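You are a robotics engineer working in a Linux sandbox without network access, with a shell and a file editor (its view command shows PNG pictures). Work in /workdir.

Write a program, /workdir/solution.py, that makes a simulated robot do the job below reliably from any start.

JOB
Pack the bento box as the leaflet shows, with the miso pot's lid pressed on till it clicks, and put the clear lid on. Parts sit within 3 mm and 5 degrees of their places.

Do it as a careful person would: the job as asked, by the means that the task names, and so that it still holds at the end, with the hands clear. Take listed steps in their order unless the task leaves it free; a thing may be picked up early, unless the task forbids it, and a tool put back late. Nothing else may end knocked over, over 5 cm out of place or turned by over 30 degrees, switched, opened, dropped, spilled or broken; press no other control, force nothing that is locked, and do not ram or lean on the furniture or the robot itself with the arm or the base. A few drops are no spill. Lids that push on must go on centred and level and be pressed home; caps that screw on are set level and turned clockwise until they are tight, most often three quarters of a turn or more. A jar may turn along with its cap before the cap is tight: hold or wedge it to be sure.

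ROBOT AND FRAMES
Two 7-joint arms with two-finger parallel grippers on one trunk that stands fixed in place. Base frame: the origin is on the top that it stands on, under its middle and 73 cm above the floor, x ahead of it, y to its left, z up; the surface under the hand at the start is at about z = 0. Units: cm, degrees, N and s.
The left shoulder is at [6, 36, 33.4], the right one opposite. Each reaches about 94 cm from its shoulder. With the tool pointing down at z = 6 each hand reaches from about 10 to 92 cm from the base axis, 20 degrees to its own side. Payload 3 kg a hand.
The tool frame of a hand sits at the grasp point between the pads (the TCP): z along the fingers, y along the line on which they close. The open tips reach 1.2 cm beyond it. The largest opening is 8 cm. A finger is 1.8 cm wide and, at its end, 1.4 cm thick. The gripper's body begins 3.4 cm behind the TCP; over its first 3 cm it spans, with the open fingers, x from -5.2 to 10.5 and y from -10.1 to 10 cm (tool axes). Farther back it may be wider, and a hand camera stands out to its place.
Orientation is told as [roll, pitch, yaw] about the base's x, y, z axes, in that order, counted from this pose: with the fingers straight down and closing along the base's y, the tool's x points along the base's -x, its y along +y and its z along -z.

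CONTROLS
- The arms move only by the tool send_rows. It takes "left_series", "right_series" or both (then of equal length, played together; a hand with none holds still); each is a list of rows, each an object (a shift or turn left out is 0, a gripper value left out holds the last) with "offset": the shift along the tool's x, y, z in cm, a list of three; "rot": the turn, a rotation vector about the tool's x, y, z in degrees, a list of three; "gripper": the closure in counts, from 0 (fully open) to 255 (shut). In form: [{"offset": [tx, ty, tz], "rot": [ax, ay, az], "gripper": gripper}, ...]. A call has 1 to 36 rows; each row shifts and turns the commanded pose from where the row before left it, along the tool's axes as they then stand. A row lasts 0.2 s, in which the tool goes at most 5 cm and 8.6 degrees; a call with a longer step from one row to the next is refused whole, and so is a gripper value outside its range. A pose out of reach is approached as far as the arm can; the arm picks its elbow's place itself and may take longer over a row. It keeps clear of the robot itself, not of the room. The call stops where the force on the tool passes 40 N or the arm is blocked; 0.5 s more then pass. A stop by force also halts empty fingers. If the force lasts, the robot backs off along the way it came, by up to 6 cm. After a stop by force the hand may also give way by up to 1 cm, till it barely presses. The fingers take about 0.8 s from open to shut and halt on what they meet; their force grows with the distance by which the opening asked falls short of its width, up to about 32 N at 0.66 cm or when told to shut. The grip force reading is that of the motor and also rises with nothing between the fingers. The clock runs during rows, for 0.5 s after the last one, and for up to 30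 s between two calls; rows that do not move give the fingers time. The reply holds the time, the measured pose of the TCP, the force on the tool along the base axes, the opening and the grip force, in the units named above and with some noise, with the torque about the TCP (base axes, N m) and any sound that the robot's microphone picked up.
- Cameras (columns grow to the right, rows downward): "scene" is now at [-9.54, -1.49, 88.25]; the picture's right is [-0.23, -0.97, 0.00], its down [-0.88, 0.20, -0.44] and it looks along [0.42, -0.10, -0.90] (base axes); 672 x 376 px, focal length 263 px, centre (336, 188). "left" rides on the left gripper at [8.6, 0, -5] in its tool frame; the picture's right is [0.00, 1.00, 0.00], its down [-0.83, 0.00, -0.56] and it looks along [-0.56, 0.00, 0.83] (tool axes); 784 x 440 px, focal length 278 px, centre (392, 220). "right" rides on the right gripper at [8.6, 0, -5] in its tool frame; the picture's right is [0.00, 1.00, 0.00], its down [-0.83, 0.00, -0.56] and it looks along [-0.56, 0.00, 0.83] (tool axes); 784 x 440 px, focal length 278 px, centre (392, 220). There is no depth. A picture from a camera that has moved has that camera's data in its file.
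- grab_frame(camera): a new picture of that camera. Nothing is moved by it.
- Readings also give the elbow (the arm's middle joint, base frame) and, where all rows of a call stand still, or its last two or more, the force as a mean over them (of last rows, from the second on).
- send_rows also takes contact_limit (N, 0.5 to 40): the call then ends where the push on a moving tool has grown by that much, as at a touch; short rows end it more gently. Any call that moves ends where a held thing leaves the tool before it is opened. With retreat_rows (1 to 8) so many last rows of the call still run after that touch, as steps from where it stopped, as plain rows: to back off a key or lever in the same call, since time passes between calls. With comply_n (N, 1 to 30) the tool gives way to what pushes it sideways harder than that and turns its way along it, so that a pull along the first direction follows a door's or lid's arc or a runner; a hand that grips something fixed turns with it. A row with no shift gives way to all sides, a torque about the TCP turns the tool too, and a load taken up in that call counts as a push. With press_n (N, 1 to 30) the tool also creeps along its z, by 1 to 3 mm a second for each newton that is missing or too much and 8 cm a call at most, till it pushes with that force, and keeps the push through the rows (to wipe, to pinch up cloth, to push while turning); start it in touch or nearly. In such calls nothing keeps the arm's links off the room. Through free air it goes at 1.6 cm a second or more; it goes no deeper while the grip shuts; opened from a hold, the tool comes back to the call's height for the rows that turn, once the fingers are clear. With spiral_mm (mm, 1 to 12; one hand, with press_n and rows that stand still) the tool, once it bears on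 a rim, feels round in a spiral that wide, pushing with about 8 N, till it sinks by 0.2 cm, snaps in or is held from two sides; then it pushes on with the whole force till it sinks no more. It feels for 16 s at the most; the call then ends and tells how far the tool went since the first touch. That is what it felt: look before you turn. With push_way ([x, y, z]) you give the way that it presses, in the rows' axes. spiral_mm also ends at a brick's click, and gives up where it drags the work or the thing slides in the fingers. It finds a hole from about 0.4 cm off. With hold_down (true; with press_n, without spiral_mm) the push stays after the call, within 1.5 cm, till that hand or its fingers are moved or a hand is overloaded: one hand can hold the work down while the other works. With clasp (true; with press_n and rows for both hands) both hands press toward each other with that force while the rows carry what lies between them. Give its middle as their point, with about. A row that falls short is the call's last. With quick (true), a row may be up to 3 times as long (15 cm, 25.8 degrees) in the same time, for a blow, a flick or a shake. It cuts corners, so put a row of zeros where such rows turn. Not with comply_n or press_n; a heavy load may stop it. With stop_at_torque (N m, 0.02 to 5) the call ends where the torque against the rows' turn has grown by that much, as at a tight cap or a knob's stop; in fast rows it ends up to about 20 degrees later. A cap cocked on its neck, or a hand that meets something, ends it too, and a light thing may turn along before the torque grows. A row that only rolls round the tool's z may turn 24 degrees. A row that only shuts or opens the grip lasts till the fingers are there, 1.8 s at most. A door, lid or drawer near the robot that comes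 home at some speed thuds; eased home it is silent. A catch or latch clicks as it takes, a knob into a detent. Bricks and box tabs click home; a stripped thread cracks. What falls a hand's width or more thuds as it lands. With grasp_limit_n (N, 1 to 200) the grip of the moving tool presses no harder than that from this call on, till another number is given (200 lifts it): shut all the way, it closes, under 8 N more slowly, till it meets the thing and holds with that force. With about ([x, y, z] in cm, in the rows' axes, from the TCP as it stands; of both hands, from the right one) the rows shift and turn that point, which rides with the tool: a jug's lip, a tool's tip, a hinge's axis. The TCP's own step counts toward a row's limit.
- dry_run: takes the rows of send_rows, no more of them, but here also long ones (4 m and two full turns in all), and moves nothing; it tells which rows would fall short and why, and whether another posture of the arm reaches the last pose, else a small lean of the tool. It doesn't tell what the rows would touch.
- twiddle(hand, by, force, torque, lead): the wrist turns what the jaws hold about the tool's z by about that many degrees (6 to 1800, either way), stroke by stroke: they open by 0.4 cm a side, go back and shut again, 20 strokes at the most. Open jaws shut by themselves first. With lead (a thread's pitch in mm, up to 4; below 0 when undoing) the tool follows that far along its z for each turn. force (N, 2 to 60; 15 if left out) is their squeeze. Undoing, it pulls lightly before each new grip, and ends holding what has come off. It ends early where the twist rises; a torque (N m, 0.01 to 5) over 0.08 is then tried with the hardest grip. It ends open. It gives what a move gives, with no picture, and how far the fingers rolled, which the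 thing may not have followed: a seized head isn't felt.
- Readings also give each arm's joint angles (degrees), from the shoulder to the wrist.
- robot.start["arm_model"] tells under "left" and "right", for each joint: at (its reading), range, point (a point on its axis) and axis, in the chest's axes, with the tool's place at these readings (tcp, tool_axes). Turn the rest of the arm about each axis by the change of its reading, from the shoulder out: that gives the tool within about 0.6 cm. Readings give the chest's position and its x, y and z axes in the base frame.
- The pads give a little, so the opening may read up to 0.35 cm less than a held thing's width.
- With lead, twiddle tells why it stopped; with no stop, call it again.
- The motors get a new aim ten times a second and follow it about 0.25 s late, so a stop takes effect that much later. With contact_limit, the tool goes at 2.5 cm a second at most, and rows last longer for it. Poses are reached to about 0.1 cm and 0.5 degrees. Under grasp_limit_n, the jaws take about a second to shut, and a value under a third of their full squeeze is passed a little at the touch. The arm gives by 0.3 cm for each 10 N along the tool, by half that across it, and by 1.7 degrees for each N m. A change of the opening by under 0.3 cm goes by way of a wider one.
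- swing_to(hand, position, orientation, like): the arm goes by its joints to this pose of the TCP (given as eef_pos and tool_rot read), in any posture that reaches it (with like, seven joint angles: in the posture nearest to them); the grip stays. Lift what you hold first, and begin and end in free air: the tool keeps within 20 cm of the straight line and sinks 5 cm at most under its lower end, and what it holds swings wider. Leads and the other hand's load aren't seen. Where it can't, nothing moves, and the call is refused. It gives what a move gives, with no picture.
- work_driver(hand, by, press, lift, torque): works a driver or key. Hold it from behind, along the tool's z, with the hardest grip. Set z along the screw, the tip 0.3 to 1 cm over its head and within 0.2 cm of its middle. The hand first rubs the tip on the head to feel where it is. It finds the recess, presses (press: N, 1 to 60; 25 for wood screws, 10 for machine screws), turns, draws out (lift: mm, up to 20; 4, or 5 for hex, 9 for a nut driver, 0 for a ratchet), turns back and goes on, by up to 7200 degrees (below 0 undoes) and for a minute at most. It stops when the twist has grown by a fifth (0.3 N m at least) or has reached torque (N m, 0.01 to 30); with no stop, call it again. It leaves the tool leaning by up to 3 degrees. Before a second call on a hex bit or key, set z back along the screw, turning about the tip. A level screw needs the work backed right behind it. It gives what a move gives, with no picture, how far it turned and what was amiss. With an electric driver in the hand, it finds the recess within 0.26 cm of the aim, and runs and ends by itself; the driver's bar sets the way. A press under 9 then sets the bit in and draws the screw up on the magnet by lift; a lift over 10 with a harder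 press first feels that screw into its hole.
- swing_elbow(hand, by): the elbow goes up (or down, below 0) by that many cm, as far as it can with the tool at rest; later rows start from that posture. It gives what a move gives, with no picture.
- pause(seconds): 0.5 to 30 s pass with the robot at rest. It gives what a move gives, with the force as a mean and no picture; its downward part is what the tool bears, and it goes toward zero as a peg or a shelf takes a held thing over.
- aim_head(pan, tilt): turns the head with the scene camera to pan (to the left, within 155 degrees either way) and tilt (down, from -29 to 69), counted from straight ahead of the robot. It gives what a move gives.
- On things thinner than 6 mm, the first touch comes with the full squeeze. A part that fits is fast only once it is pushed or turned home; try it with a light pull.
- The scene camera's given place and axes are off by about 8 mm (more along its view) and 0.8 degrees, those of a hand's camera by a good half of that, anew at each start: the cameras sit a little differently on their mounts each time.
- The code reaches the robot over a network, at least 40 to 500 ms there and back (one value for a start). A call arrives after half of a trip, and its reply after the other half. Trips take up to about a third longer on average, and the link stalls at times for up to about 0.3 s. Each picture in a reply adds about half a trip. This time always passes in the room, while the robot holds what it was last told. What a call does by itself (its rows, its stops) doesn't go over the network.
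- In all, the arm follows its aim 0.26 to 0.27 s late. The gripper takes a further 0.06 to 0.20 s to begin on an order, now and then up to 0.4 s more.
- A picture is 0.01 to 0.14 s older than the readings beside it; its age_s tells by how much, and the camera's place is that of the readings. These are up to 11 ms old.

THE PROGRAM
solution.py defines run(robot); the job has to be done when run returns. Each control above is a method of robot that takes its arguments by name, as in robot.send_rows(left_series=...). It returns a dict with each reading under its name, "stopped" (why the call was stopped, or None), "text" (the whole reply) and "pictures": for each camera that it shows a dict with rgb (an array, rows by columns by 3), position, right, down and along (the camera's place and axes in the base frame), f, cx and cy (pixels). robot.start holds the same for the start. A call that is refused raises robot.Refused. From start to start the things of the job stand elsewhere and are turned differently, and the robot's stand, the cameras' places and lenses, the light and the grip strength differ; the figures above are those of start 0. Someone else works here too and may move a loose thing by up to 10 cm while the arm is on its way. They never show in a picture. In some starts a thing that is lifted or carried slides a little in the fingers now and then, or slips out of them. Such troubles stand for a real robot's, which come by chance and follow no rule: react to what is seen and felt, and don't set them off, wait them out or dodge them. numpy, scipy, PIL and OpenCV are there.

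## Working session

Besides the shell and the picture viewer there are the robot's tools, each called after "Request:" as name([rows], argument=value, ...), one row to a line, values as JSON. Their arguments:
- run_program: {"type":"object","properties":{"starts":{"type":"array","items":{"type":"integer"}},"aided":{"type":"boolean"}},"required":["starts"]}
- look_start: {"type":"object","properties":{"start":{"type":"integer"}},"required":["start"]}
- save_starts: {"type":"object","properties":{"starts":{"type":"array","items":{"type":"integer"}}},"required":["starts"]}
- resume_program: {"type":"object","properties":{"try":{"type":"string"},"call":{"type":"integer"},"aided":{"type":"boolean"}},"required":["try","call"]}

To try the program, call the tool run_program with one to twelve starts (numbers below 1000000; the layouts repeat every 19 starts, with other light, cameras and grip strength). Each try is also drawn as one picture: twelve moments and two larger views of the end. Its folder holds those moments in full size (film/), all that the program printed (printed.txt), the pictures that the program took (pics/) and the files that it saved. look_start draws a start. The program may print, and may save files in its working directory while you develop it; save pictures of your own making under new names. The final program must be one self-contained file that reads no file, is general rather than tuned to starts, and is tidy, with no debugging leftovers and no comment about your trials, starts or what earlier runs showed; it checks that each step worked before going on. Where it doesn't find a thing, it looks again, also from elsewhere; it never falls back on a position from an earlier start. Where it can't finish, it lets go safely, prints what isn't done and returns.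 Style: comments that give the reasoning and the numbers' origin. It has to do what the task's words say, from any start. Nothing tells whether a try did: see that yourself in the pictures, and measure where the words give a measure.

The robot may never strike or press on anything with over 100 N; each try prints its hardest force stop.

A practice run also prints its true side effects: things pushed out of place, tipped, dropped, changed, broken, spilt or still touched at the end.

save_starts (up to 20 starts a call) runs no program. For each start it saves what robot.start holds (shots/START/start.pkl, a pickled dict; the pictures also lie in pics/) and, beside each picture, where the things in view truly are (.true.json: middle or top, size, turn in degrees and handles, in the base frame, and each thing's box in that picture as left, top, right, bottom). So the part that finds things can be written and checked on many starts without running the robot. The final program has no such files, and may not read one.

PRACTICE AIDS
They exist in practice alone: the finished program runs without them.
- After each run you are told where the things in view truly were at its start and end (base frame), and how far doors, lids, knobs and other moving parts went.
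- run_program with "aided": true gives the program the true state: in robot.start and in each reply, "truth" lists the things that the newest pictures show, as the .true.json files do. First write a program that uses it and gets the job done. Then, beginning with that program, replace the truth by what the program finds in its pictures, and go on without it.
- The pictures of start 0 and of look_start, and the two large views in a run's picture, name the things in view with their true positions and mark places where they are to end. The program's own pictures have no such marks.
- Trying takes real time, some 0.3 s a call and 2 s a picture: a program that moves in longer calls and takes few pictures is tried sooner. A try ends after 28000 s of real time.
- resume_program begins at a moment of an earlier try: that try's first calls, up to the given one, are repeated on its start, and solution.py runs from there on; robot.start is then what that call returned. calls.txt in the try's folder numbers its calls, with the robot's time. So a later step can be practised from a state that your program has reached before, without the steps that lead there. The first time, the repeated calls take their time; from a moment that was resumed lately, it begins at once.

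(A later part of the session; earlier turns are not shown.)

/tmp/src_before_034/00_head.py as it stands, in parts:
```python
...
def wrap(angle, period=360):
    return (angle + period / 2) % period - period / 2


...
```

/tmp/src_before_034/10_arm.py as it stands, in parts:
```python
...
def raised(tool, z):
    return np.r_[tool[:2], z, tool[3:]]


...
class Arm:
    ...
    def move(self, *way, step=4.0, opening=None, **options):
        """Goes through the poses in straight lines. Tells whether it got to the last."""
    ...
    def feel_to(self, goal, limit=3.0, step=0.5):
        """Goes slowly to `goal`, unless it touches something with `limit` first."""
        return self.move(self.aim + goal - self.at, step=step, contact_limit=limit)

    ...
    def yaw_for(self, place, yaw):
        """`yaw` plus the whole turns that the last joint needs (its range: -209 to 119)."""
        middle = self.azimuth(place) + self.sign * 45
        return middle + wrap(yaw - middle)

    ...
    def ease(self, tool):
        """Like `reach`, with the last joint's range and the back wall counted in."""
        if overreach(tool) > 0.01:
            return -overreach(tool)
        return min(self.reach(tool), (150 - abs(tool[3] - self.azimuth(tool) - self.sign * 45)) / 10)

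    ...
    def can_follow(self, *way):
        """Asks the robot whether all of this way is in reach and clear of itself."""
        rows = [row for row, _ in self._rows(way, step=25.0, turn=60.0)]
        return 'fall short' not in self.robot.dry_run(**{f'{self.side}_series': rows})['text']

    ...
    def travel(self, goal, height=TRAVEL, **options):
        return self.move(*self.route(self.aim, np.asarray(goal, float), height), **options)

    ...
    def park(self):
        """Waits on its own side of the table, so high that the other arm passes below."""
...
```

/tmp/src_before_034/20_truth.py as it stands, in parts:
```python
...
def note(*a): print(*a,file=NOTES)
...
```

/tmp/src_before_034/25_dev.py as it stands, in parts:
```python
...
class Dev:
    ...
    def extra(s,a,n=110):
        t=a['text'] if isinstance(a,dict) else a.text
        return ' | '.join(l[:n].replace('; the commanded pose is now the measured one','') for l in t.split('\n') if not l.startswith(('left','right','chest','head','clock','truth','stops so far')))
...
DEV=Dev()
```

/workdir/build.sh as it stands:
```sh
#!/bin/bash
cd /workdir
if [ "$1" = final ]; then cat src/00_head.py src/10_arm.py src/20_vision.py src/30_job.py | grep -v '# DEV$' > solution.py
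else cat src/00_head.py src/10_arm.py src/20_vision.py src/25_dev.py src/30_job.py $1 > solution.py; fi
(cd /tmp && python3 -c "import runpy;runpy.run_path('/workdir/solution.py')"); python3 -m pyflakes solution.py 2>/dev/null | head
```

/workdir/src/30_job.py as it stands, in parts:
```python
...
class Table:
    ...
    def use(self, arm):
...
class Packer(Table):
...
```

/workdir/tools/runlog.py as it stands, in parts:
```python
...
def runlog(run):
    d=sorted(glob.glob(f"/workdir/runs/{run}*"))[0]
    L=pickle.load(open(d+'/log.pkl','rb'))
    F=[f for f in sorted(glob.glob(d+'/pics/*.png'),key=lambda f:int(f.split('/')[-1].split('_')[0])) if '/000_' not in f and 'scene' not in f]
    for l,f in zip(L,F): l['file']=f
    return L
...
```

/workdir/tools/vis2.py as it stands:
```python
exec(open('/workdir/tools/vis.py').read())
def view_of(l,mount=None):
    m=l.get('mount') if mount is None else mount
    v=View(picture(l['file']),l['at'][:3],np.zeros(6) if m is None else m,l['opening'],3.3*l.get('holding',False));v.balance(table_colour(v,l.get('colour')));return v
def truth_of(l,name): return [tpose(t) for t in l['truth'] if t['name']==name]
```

View /workdir/view/a.png

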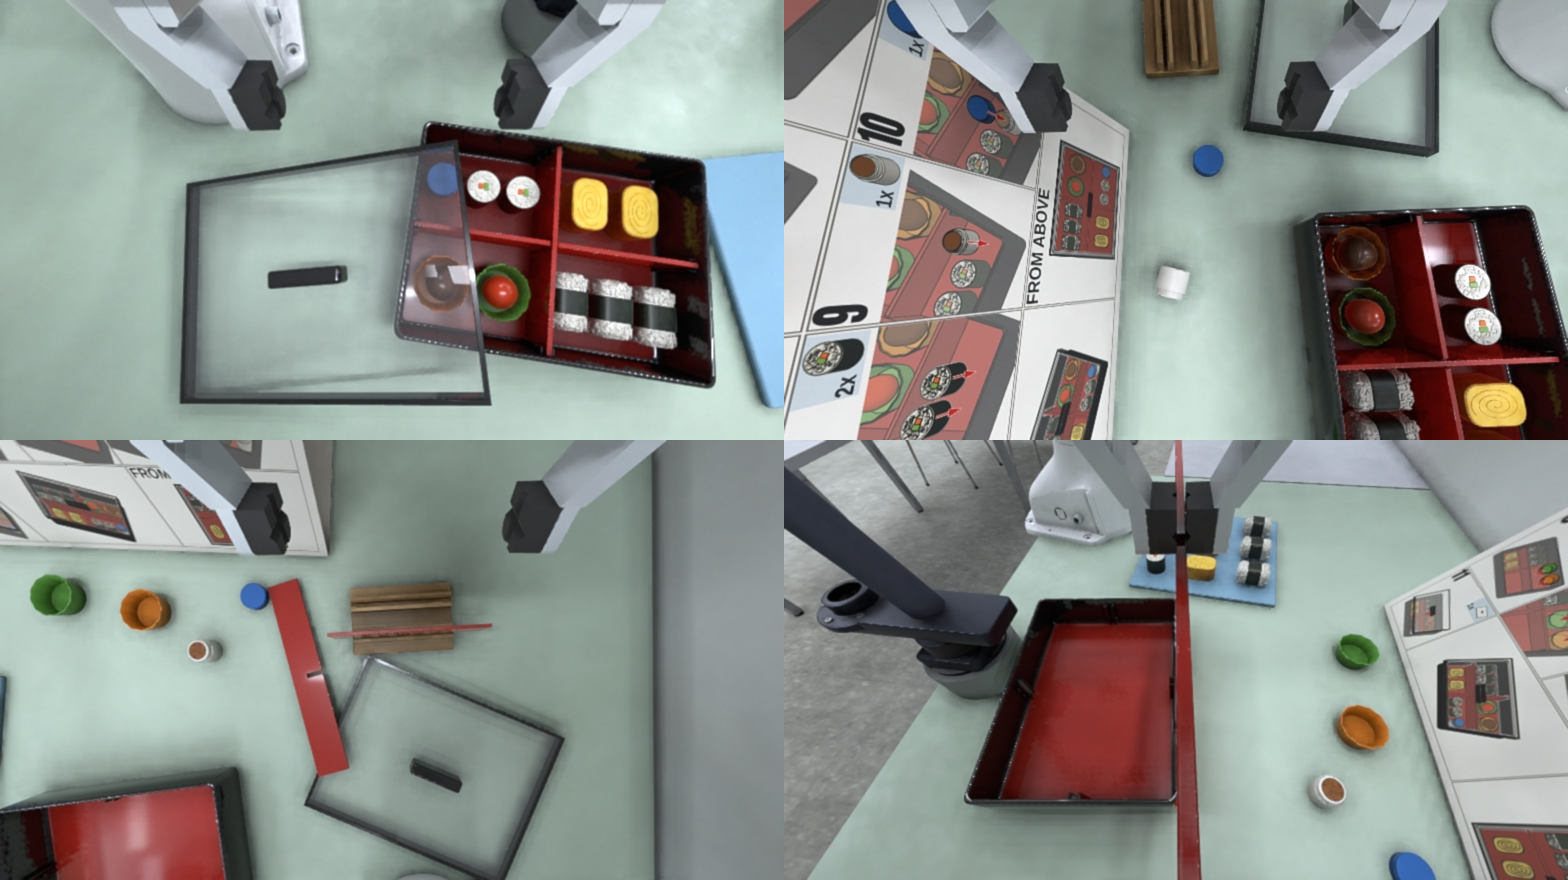

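```bash
cd /workdir; grep -n -A7 "BRING omelette" runs/035_start26/notes.txt | grep -v "pic\|box " | cut -c1-170 | head -40; grep -B4 -A4 MISSED runs/035_start24/notes.txt | cut -c1-170;  grep -A12 "BRING green" runs/035_start28/notes.txt | cut -c1-190; grep -n "take" runs/035_start26/trace.txt | sed -n 28,40p | cut -c1-260
```

```text
123:BRING omelette slice [ 38.19  18.34   0.8  -76.48] right [ 38.19  18.34   3.65 103.52   0.     0.  ] 6.20 put [24.96  4.85  3.35 85.9   0.    0.  ] True -2.90
125-   see omelette slice [ 38.19  18.28   0.8  -76.32] 0.83 err [-0.01 -0.02  0.   -0.32]
127-   MISSED [-0.02 -0.1   0.96 -0.08 -0.1   0.1 ] 6.18
--
132:BRING omelette slice [ 38.18  18.26   0.8  -76.18] right [ 38.18  18.26   3.65 103.82   0.     0.  ] 6.20 put [24.91  4.79  3.35 86.01  0.    0.  ] True 19.70
134-   see omelette slice [ 38.18  18.24   0.8  -76.25] 0.85 err [-0.02 -0.06  0.   -0.25]
136-   MISSED [ 0.08  0.01  0.98  0.05 -0.3   0.1 ] 6.18
--
141:BRING omelette slice [ 38.12  18.3    0.8  -76.17] right [ 38.12  18.3    3.65 103.83   0.     0.  ] 6.20 put [24.94  4.82  3.35 85.98  0.    0.  ] True 22.40
143-   see omelette slice [ 38.19  18.26   0.8  -76.26] 0.85 err [-0.01 -0.04  0.   -0.26]
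145-   MISSED [-0.05 -0.04  0.98  0.06  0.    0.  ] 6.22
--
150:BRING omelette slice [ 38.13  18.32   0.8  -76.11] right [ 38.13  18.32   3.65 103.89   0.     0.  ] 6.20 put [24.94  4.8   3.35 85.98  0.    0.  ] True 24.80
152-   see omelette slice [ 38.17  18.22   0.8  -76.46] 0.84 err [-0.03 -0.08  0.   -0.46]
154-   MISSED [-0.01 -0.05  0.95 -0.04 -0.1   0.  ] 6.20
--
159:BRING omelette slice [ 38.15  18.31   0.8  -76.05] right [ 38.15  18.31   3.65 103.95   0.     0.  ] 6.20 put [24.91  4.79  3.35 85.98  0.    0.  ] True 26.90
161-   see omelette slice [ 38.18  18.24   0.8  -76.33] 0.86 err [-0.02 -0.06  0.   -0.33]
162-   shut [-0.01  0.04  0.01 -0.37  0.3   0.1 ] 4.79
165-   carried 4.79 slide [ 0.04 -0.02 -0.02  0.2 ] tilt 0
166-   down [ 0.04  0.01  0.47 -0.18 -0.1   0.  ]
--
173:BRING omelette slice [ 36.71  24.68   0.8  -76.96] right [ 36.71  24.68   3.65 103.04   0.     0.  ] 6.20 put [24.46  0.23  3.35 86.23  0.    0.  ] True 33.70
175-   see omelette slice [ 36.64  24.57   0.8  -76.31] 0.83 err [-0.06 -0.03  0.   -0.31]
176-   shut [-0.    0.   -0.01  0.11 -0.2  -0.3 ] 4.78
179-   carried 4.78 slide [-0.04 -0.04  0.01 -0.1 ] tilt 0
180-   down [ 0.02 -0.03  0.48 -0.13  0.1  -0.1 ]
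BRING sushi roll [ 18.75  24.69   0.8  -83.11] right [18.75 24.69  3.   96.89  0.    0.  ] 4.50 put [20.4  -8.82  2.7  82.17  0.    0.  ] True 8.20
   [pic 70 call 352 t 593 sight]
   see sushi roll [ 18.74  24.61   0.8  -83.47] 0.78 err [ 0.04  0.01  0.   -0.47]
   [pic 71 call 354 t 595 missed]
   MISSED [ 0.08 -0.01  2.15  0.07 -0.1  -0.1 ] 4.49
   [pic 72 call 358 t 601 locate_box]
   box [ 0.05 -0.04  0.   -0.07] 1.00 err [ 0.02 -0.03  0.    0.1 ]
   [pic 73 call 360 t 605 find]
   FIND sushi roll [ 18.75  24.66   0.8  -82.07] 1.00 err [0.05 0.06 0.   0.93]
BRING green side cup [ 47.03   7.59   0.   -90.  ] right [47.03  7.59  2.75  0.    0.    0.  ] 6.15 put [33.08 -6.97  3.25 81.12  0.    0.  ] True -1.80
   [pic 46 call 223 t 404 sight]
   see green side cup [ 46.95   7.65   0.   -90.  ] 0.95 err [-0.05  0.05  0.    0.  ]
   shut [-0.    0.09 -0.08 -0.3  -0.1   0.  ] 4.69
   [pic 47 call 230 t 421 carry]
   box still? [ 0.02 -0.07  0.   -0.1 ] 0.87 err [-0.06 -0.01  0.    0.12]
   carried 4.69 slide [ 0.08 -0.05  0.03  0.  ] tilt 0
   down [ 0.02  0.02  0.53  0.18  0.   -0.2 ]
   <235> stopped in row 1 (right hand): the force on the tool passed its limit at 40 N (the readings are from after the
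   [pic 48 call 238 t 433 locate_box]
   box [ 0.19 -0.09  0.    0.24] 0.70 err [0.04 0.   0.   0.36]
   [pic 49 call 240 t 435 inspect]
   see green side cup [33.27 -6.96  0.5  -8.64] 0.99 err [-0.03 -0.06  0.    0.  ]
126:168 t284 send_ r take/sight/travel n5 at [ 38.1  18.2   8.2 103.9   0.3  -0.3] e [-0.06 -0.04 -0.06  0.08  0.3  -0.3 ] o6.18 F [-0.5  0.4  0.1] J [ 37  37  24 108 -23  39 -29] 
127:170 t286 send_ r bring/take/feel_to n7 at [ 38.1  18.2   4.9 103.8  -0.2   0. ] e [-0.14 -0.04 -0.05  0.13  0.1  -0.3 ] o6.18 F [-0.7 -0.2  0.8] J [ 38  41  22 107 -25  36 -29] 
128:171 t288 send_ r bring/take/feel_to n3 at [ 38.3  18.2   4.6 103.8  -0.3   0.1] e [-0.03 -0.05  0.93  0.18 -0.2  -0.2 ] o6.18 F [-0.1 -0.3  1.9] J [ 38  42  22 107 -25  36 -29] stopped in row 3 (right hand): the force on the tool changed by as much as was 
129:172 t289 send_ r bring/take/feel_to n2 at [ 38.3  18.2   4.6 103.8  -0.3   0.1] e [ 0.08  0.01  0.98  0.05 -0.3   0.1 ] o6.18 F [-0.6 -0.4  0.8] J [ 38  42  22 107 -25  36 -29] stopped in row 2 (right hand): the force on the tool changed by as much as was 
130:174 t290 send_ r bring/take/open_to n1 at [ 38.2  18.3   4.6 103.7   0.2  -0.1] e [-0.07  0.01  0.01 -0.1   0.5  -0.2 ] o6.18 F [ 0.5  0.5 -0.9] J [ 38  42  22 107 -25  36 -28] 
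131:175 t291 send_ r bring/take/rise n3 at [ 38.2  18.3   8.6 103.7   0.1  -0.1] e [-0.07  0.07  0.08 -0.1   0.4  -0.2 ] o6.18 F [ 0.2  0.3 -0.3] J [ 37  37  24 108 -23  40 -30] 
135:181 t298 send_ r take/sight/travel n5 at [ 38.   18.4   8.4 103.8   0.5  -0.2] e [-0.09  0.06  0.14 -0.03  0.5  -0.2 ] o6.22 F [ 0.2 -0.1 -0.8] J [ 34  38  26 108 -26  40 -28] 
136:183 t301 send_ r bring/take/feel_to n7 at [ 38.2  18.2   4.8 103.8  -0.1   0.1] e [-0.05  0.03  0.03  0.03  0.4  -0.1 ] o6.22 F [ 1.6 -0.6 -0.1] J [ 35  42  25 107 -28  37 -27] 
137:184 t302 send_ r bring/take/feel_to n3 at [ 38.1  18.3   4.6 103.7  -0.2   0.2] e [-0.1   0.03  0.99 -0.01  0.2   0.1 ] o6.22 F [0.6 0.1 0.9] J [ 35  42  24 107 -28  37 -27] stopped in row 2 (right hand): the force on the tool changed by as much as was ask
138:185 t303 send_ r bring/take/feel_to n2 at [ 38.1  18.2   4.6 103.8   0.    0. ] e [-0.05 -0.04  0.98  0.06  0.    0.  ] o6.22 F [-0.9 -0.2 -1.3] J [ 36  42  24 107 -28  37 -27] stopped in row 2 (right hand): the force on the tool changed by as much as was 
139:187 t304 send_ r bring/take/open_to n1 at [ 38.2  18.2   4.6 103.7   0.   -0.1] e [ 0.04  0.    0.01 -0.1   0.   -0.1 ] o6.22 F [-0.4 -0.4 -0.4] J [ 36  42  24 107 -28  37 -27] 
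140:188 t305 send_ r bring/take/rise n3 at [ 38.2  18.2   8.5 103.7   0.    0. ] e [ 0.03 -0.02  0.01 -0.1   0.    0.  ] o6.22 F [0.3 0.6 1.1] J [ 34  38  27 108 -25  40 -28] 
144:194 t312 send_ r take/sight/travel n5 at [ 38.2  18.4   8.2 104.    0.3  -0.1] e [ 0.07  0.06 -0.02  0.11  0.3  -0.1 ] o6.20 F [ 0.4 -0.2  0.8] J [ 32  39  29 107 -28  41 -27] 
```

```bash
cd /workdir; sed -n 120,130p runs/035_start26/notes.txt | cut -c1-150; cat > /tmp/a.py <<'E'
exec(open('/workdir/tools/vis2.py').read())
L=runlog('035_start26')
ks=[k for k,l in enumerate(L) if l['tag']=='missed']
ims=[]
for k in (ks[0]-1,ks[0],ks[0]+2,9):
    l=L[k];v=view_of(l);ims.append(np.clip(v.rgb*200,0,255).astype(np.uint8)[::-1,::-1,::-1]);print(l['at'])
cv2.imwrite('/workdir/view/a.png',np.vstack([np.hstack(ims[:2]),np.hstack(ims[2:])]))
E
python3 /tmp/a.py
```

```text
   see rice roll [ 33.44  -1.81   0.5  -94.89] 0.79 err [-0.06 -0.01  0.   -0.89]
   rim [-0.01 -0.07  0.   -0.05] 0.27
RESULT rice roll [ 0.13 -0.06] 0.15 0.8 true [ 0.08 -0.05  0.    0.1 ] tilt 0 top 3.5
BRING omelette slice [ 38.19  18.34   0.8  -76.48] right [ 38.19  18.34   3.65 103.52   0.     0.  ] 6.20 put [24.96  4.85  3.35 85.9   0.    0.  ] Tr
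   [pic 38 call 156 t 270 sight]
   see omelette slice [ 38.19  18.28   0.8  -76.32] 0.83 err [-0.01 -0.02  0.   -0.32]
   [pic 39 call 160 t 275 missed]
   MISSED [-0.02 -0.1   0.96 -0.08 -0.1   0.1 ] 6.18
   [pic 40 call 164 t 279 locate_box]
   box [-0.03 -0.06  0.    0.11] 0.89 err [-0.08 -0.01  0.    0.01]
   [pic 41 call 166 t 282 find]
[ 38.12  18.45   8.38 103.6    0.     0.2 ]
[ 38.17  18.18   4.61 103.6   -0.1    0.1 ]
[ 36.67  23.92  18.8  103.4   24.2   -0.4 ]
[35.1  19.97 24.9   0.1  34.1  -0.2 ]
```

View /workdir/view/a.png

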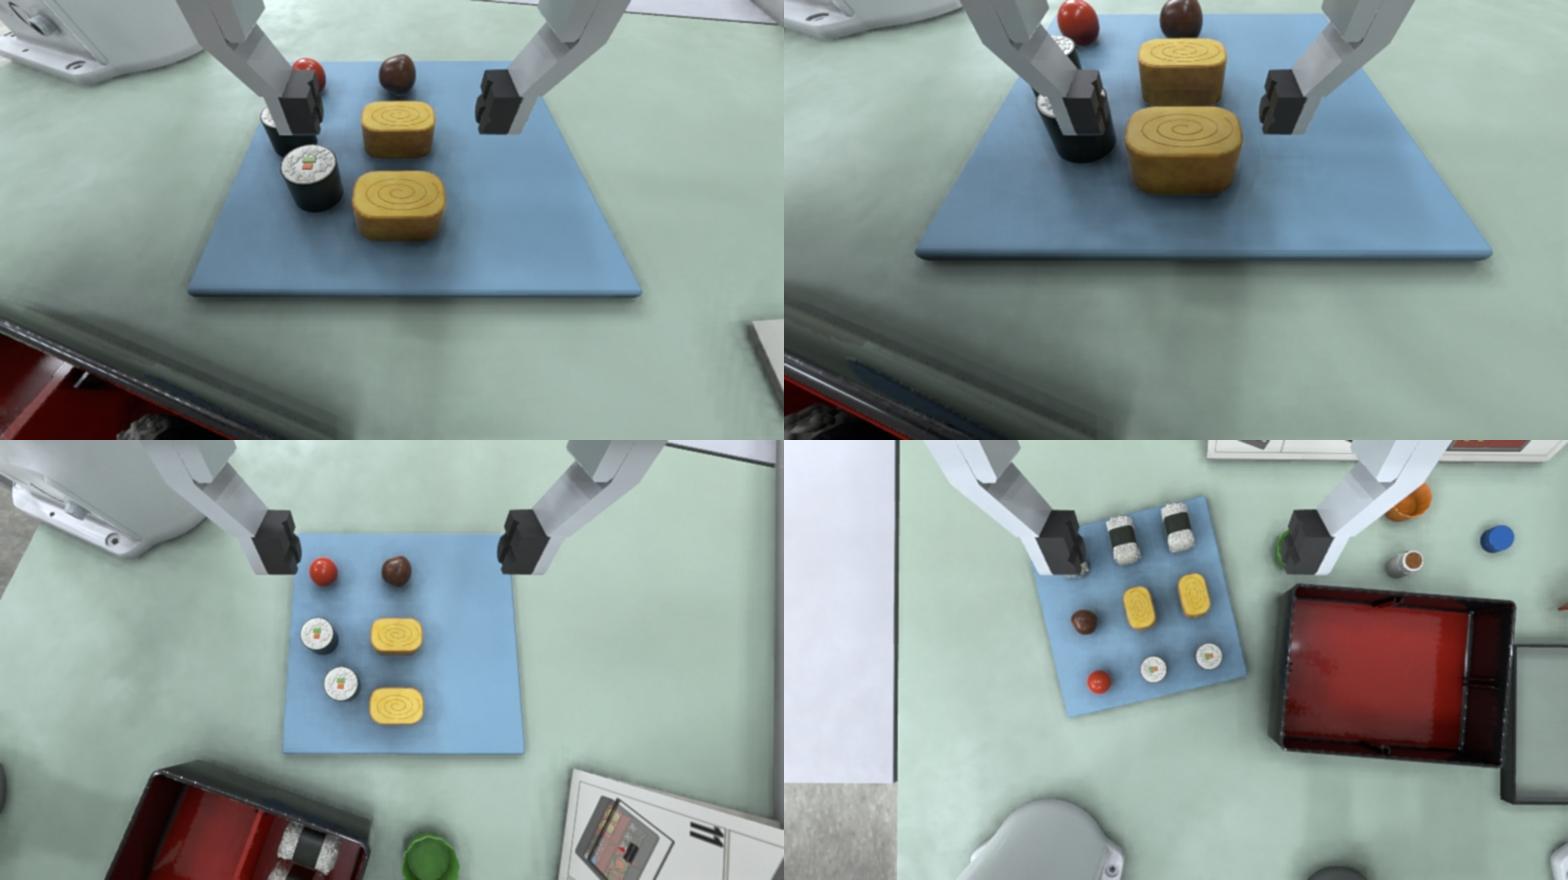

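```bash
cd /workdir; python3 - <<'E'
import glob,re
rows=[]
for f in sorted(glob.glob('runs/03[35]_*/trace.txt')):
    T=open(f).read().split('\n')
    for a,b in zip(T,T[1:]):
        if 'release/open_to' in b:
            oa=float(re.search(r' o([\d.]+)',a)[1]);ob=float(re.search(r' o([\d.]+)',b)[1])
            if 4<oa<5.5: rows.append((round(oa,1),round(ob-oa,2),float(re.search(r'F \[(.*?)\]',b)[1].split()[2]),int(re.search(r' t(\d+)',b)[1])-int(re.search(r' t(\d+)',a)[1])))
import numpy as np
R=np.array(rows);print(len(R))
for w in sorted(set(R[:,0])):
    r=R[R[:,0]==w];print(w,len(r),'change',r[:,1].min(),r[:,1].mean().round(2),r[:,1].max(),'Fz',r[:,2].mean().round(1),r[:,2].max(),'dt',r[:,3].mean().round(2))
E
sed -n 180,188p runs/035_start28/trace.txt | cut -c1-420
```

```text
125
4.6 6 change 0.34 0.39 0.43 Fz 0.1 0.4 dt 1.83
4.7 29 change 0.31 0.4 0.7 Fz 0.2 1.7 dt 1.38
4.8 36 change 0.35 0.39 0.43 Fz 0.4 2.0 dt 1.47
4.9 19 change 0.38 0.41 0.46 Fz 0.1 1.0 dt 1.42
5.0 35 change 0.33 0.38 0.41 Fz 0.0 0.9 dt 1.31
227 t413 send_ r bring/take/shut n1 at [47.   7.7  2.7 -0.3 -0.1  0. ] e [ 0.12 -0.11 -0.11 -0.1  -0.36  0.  ] o4.69 F [-0.6 -0.2 -0.6] J [ 58  38 -11 114  14  29  38] 
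228 t417 send_ r bring/carry/lift n12 at [46.8  7.8  8.7 -0.3 -0.1  0. ] e [-0.05 -0.09 -0.05 -0.1  -0.36  0.  ] o4.69 F [ 0.5  0.1 -0.2] J [ 60  30 -13 116  11  34  40] 
229 t421 send_ r bring/carry/travel n15 at [33.  -7.   8.5 80.6 -0.2 -0.2] e [-0.04  0.   -0.23 -0.22 -0.1  -0.2 ] o4.69 F [-0.4 -0.9 -0.1] J [ 45   7   2 157  -1  16 -33] 
231 t424 send_ r put_in/set_down/feel_to n9 at [33.3 -7.2  4.3 81.  -0.2 -0.2] e [ 0.21 -0.22 -0.03 -0.04 -0.2  -0.4 ] o4.69 F [ 0.5  0.4 -0.1] J [ 45  16   1 155  -2   9 -33] 
232 t425 send_ r put_in/set_down/trim n1 at [33.1 -7.   4.1 81.1 -0.1  0.2] e [ 0.15 -0.18 -0.04  0.18 -0.17 -0.13] o4.69 F [-0.4  0.5 -0.9] J [ 45  16   2 155  -2   9 -33] 
233 t426 send_ r put_in/set_down/feel_to n2 at [33.1 -7.   3.6 80.5  0.  -0.1] e [ 0.16 -0.16 -0.12 -0.14 -0.07 -0.23] o4.69 F [ 0.2  0.9 -1.3] J [ 46  17   1 155  -2   8 -32] 
234 t428 send_ r put_in/set_down/trim n1 at [33.1 -7.   3.7 81.  -0.1 -0.2] e [ 0.18 -0.15 -0.06  0.15 -0.1  -0.4 ] o4.69 F [ 0.2 -0.6 -1.1] J [ 46  17   1 155  -2   8 -32] 
235 t429 send_ r set_down/release/open_to n1 at [33.1 -7.   3.8 81.   0.  -0.5] e [ 0.16 -0.15  0.01  0.15  0.   -0.7 ] o5.39 F [0.1 0.8 0.6] J [ 46  17   0 155  -3   8 -32] stopped in row 1 (right hand): the force on the tool passed its limit at 40 N (the readings are from after the stop)
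236 t430 send_ r set_down/release/rise n4 at [33.1 -7.   8.5 81.   0.  -0.5] e [ 0.05 -0.01  0.01  0.    0.    0.  ] o5.38 F [-0.6  0.3  0.4] J [ 45   7   1 156  -2  16 -32] 
```

```bash
cd /workdir; cat > /tmp/exp.py <<'E'


def run(robot):
    robot = DEV.wrap(robot)
    P = Packer(robot); R, L = P.arms['right'], P.arms['left']
    for arm in (R, L):
        P.use(arm)
        arm.travel([32, -5 * arm.sign, 14, 90 * arm.sign, 0, 0], height=30)
        for yaw in (90, -90, 0):
            out = []
            for y in (-14, -8, -3, 3, 8, 14):
                lo, hi = 4, 28
                def ok(x):
                    g = np.array([x, y, 3.5, yaw * arm.sign, 0, 0.]); g[3] = arm.yaw_for(g, g[3])
                    return arm.can_follow(raised(g, 9), g), arm.ease(g)
                for _ in range(5):
                    m = (lo + hi) / 2
                    if ok(m)[0]: hi = m
                    else: lo = m
                g = np.array([hi, y, 3.5, yaw * arm.sign, 0, 0.]); g[3] = arm.yaw_for(g, g[3])
                out.append('%d: %.1f (ease %.1f)' % (y, hi, arm.ease(g)))
            note(arm.side, yaw, out)
    L.park()
    for pr, pl in ((45, -45), (-45, 45)):
        R.move([40, -22, 30, 0, 0, 0]); L.move([40, 22, 30, 0, 0, 0])
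        a, b = np.array([40, -8, 22, 0, pr, 90.]), np.array([40, 8, 22, 0, pl, -90.])
        note('follow', R.can_follow(a), L.can_follow(b))
        note(R.move(a, opening=4.5), R.at, R.joints, L.move(b, opening=4.5), L.at, L.joints)
        note(R.feel_to(np.r_[40, 0, a[2:]]), R.at, DEV.extra(R, 300))
        for y in (3, 1, 0):
            note(y, L.feel_to(np.r_[40, y, b[2:]]), L.at, DEV.extra(L, 300))
        robot.grab_frame(camera='scene') if False else None
        P.arm = L; 
        robot.grab_frame(camera='left') if False else None
        L.move(b); R.move(a)
    R.move([40, -22, 30, 0, 0, 0]); L.move([40, 22, 30, 0, 0, 0])
E
./build.sh /tmp/exp.py
```

```text
(no output)
```

Request:
run_program(starts=[14])

```text
start 14: the program ran to its end; ended at 88 s after 216 calls; force stops 0; side effects: none; picture: runs/036_start14/film.png
truly, at the start (base frame, cm): bento box middle [25.6, -3.5, 2.4], turned -83.0 degrees; long divider middle [48.9, -34.9, 2.9], turned -91.0 degrees; short divider middle [45.3, -34.9, 2.9], turned -91.0 degrees; rice roll middle [35.3, 32.6, 2.3], turned -95.0 degrees; rice roll middle [34.8, 26.1, 2.3], turned -95.0 degrees; rice roll middle [34.2, 19.6, 2.3], turned -95.0 degrees; omelette slice middle [26.6, 26.8, 2.0], turned -95.0 degrees; omelette slice middle [26.0, 20.3, 2.0], turned -95.0 degrees; sushi roll middle [19.3, 27.5, 2.1], turned -95.0 degrees; sushi roll middle [18.8, 21.0, 2.1], turned -95.0 degrees; cherry tomato middle [19.9, 34.1, 2.1], turned -95.0 degrees; meatball middle [27.2, 33.5, 2.2], turned -95.0 degrees; green side cup middle [47.2, 7.0, 1.0], turned -108.0 degrees; orange side cup middle [45.4, -3.5, 1.0], turned -57.0 degrees; miso pot middle [40.6, -10.5, 1.3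], turned -101.0 degrees; bento lid middle [26.8, -37.4, 1.7], turned -115.0 degrees
truly, at the end (base frame, cm): bento box middle [25.6, -3.5, 2.4], turned -83.0 degrees; long divider middle [48.9, -34.9, 2.9], turned -91.0 degrees; short divider middle [45.3, -34.9, 2.9], turned -91.0 degrees; rice roll middle [35.3, 32.6, 2.3], turned -95.0 degrees; rice roll middle [34.8, 26.1, 2.3], turned -95.0 degrees; rice roll middle [34.2, 19.6, 2.3], turned -95.0 degrees; omelette slice middle [26.6, 26.8, 2.0], turned -95.0 degrees; omelette slice middle [26.0, 20.3, 2.0], turned -95.0 degrees; sushi roll middle [19.3, 27.5, 2.1], turned -95.0 degrees; sushi roll middle [18.8, 21.0, 2.1], turned -95.0 degrees; cherry tomato middle [19.9, 34.1, 2.1], turned -95.0 degrees; meatball middle [27.2, 33.5, 2.2], turned -95.0 degrees; green side cup middle [47.2, 7.0, 1.0], turned -108.0 degrees; orange side cup middle [45.4, -3.5, 1.0], turned -57.0 degrees; miso pot middle [40.6, -10.5, 1.3], turned -101.0 degrees; bento lid middle [26.8, -37.4, 1.7], turned -115.0 degrees
```

```bash
cd /workdir; wc -l src/*.py; cat runs/036_start14/notes.txt | head -80; cat build.sh
```

```text
  123 src/00_head.py
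  282 src/10_arm.py
   27 src/20_truth.py
  437 src/20_vision.py
   55 src/25_dev.py
  954 src/30_job.py
 1878 total
right 90 ['-14: 18.2 (ease -2.5)', '-8: 14.5 (ease 1.1)', '-3: 13.0 (ease 5.3)', '3: 13.8 (ease 11.0)', '8: 4.8 (ease 10.3)', '14: 4.8 (ease 10.4)']
right -90 ['-14: 28.0 (ease -3.0)', '-8: 15.2 (ease -0.3)', '-3: 13.8 (ease 0.2)', '3: 13.8 (ease 0.4)', '8: 4.8 (ease 1.7)', '14: 4.8 (ease 1.6)']
right 0 ['-14: 18.2 (ease -2.5)', '-8: 14.5 (ease 1.1)', '-3: 13.0 (ease 2.7)', '3: 13.0 (ease 2.5)', '8: 6.2 (ease 1.5)', '14: 6.2 (ease 1.5)']
left 90 ['-14: 4.8 (ease 10.4)', '-8: 4.8 (ease 10.3)', '-3: 13.0 (ease 10.9)', '3: 13.0 (ease 5.3)', '8: 14.5 (ease 1.1)', '14: 18.2 (ease -2.5)']
left -90 ['-14: 4.8 (ease 1.6)', '-8: 4.8 (ease 1.7)', '-3: 13.8 (ease 0.4)', '3: 13.8 (ease 0.2)', '8: 15.2 (ease -0.3)', '14: 28.0 (ease -3.0)']
left 0 ['-14: 6.2 (ease 1.5)', '-8: 6.2 (ease 1.5)', '-3: 13.0 (ease 2.5)', '3: 13.0 (ease 2.7)', '8: 14.5 (ease 1.1)', '14: 18.2 (ease -2.5)']
follow True True
True [40.1  -7.96 21.89  0.   44.8  90.2 ] [23.6, 6.8, -10.3, 154.5, 103.2, 87.0, -26.5] True [ 39.89   8.04  22.11  -0.1  -45.3  -89.6 ] [68.0, 9.4, -54.2, 155.4, 105.9, 92.1, -114.9]
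True [39.87  0.02 22.   -0.3  45.   89.5 ] 
3 True [ 40.04   2.92  21.94   0.3  -44.8  -90.2 ] 
1 True [ 40.02   1.01  21.9   -0.2  -44.8  -90.2 ] 
0 True [ 39.97   0.01  22.04  -0.2  -45.   -89.6 ] 
follow True True
True [ 39.94  -7.98  21.88   0.   -45.1   90.1 ] [111.7, -39.3, -100.1, 154.0, 86.7, 50.8, -119.1] True [ 40.01   8.01  22.03   0.1   45.1  -90.  ] [23.4, 6.2, -10.2, 154.7, 103.0, 86.6, -26.0]
True [ 40.02   0.04  22.02   0.   -45.    90.  ] 
3 True [ 39.89   2.9   22.06   0.1   45.1  -89.9 ] 
1 True [ 40.06   1.    21.94  -0.2   44.7  -90.3 ] 
0 True [ 40.02  -0.01  22.01   0.    45.1  -90.  ] 
#!/bin/bash
cd /workdir
if [ "$1" = final ]; then cat src/00_head.py src/10_arm.py src/20_vision.py src/30_job.py | grep -v '# DEV$' > solution.py
else cat src/00_head.py src/10_arm.py src/20_vision.py src/25_dev.py src/30_job.py $1 > solution.py; fi
(cd /tmp && python3 -c "import runpy;runpy.run_path('/workdir/solution.py')"); python3 -m pyflakes solution.py 2>/dev/null | head
```

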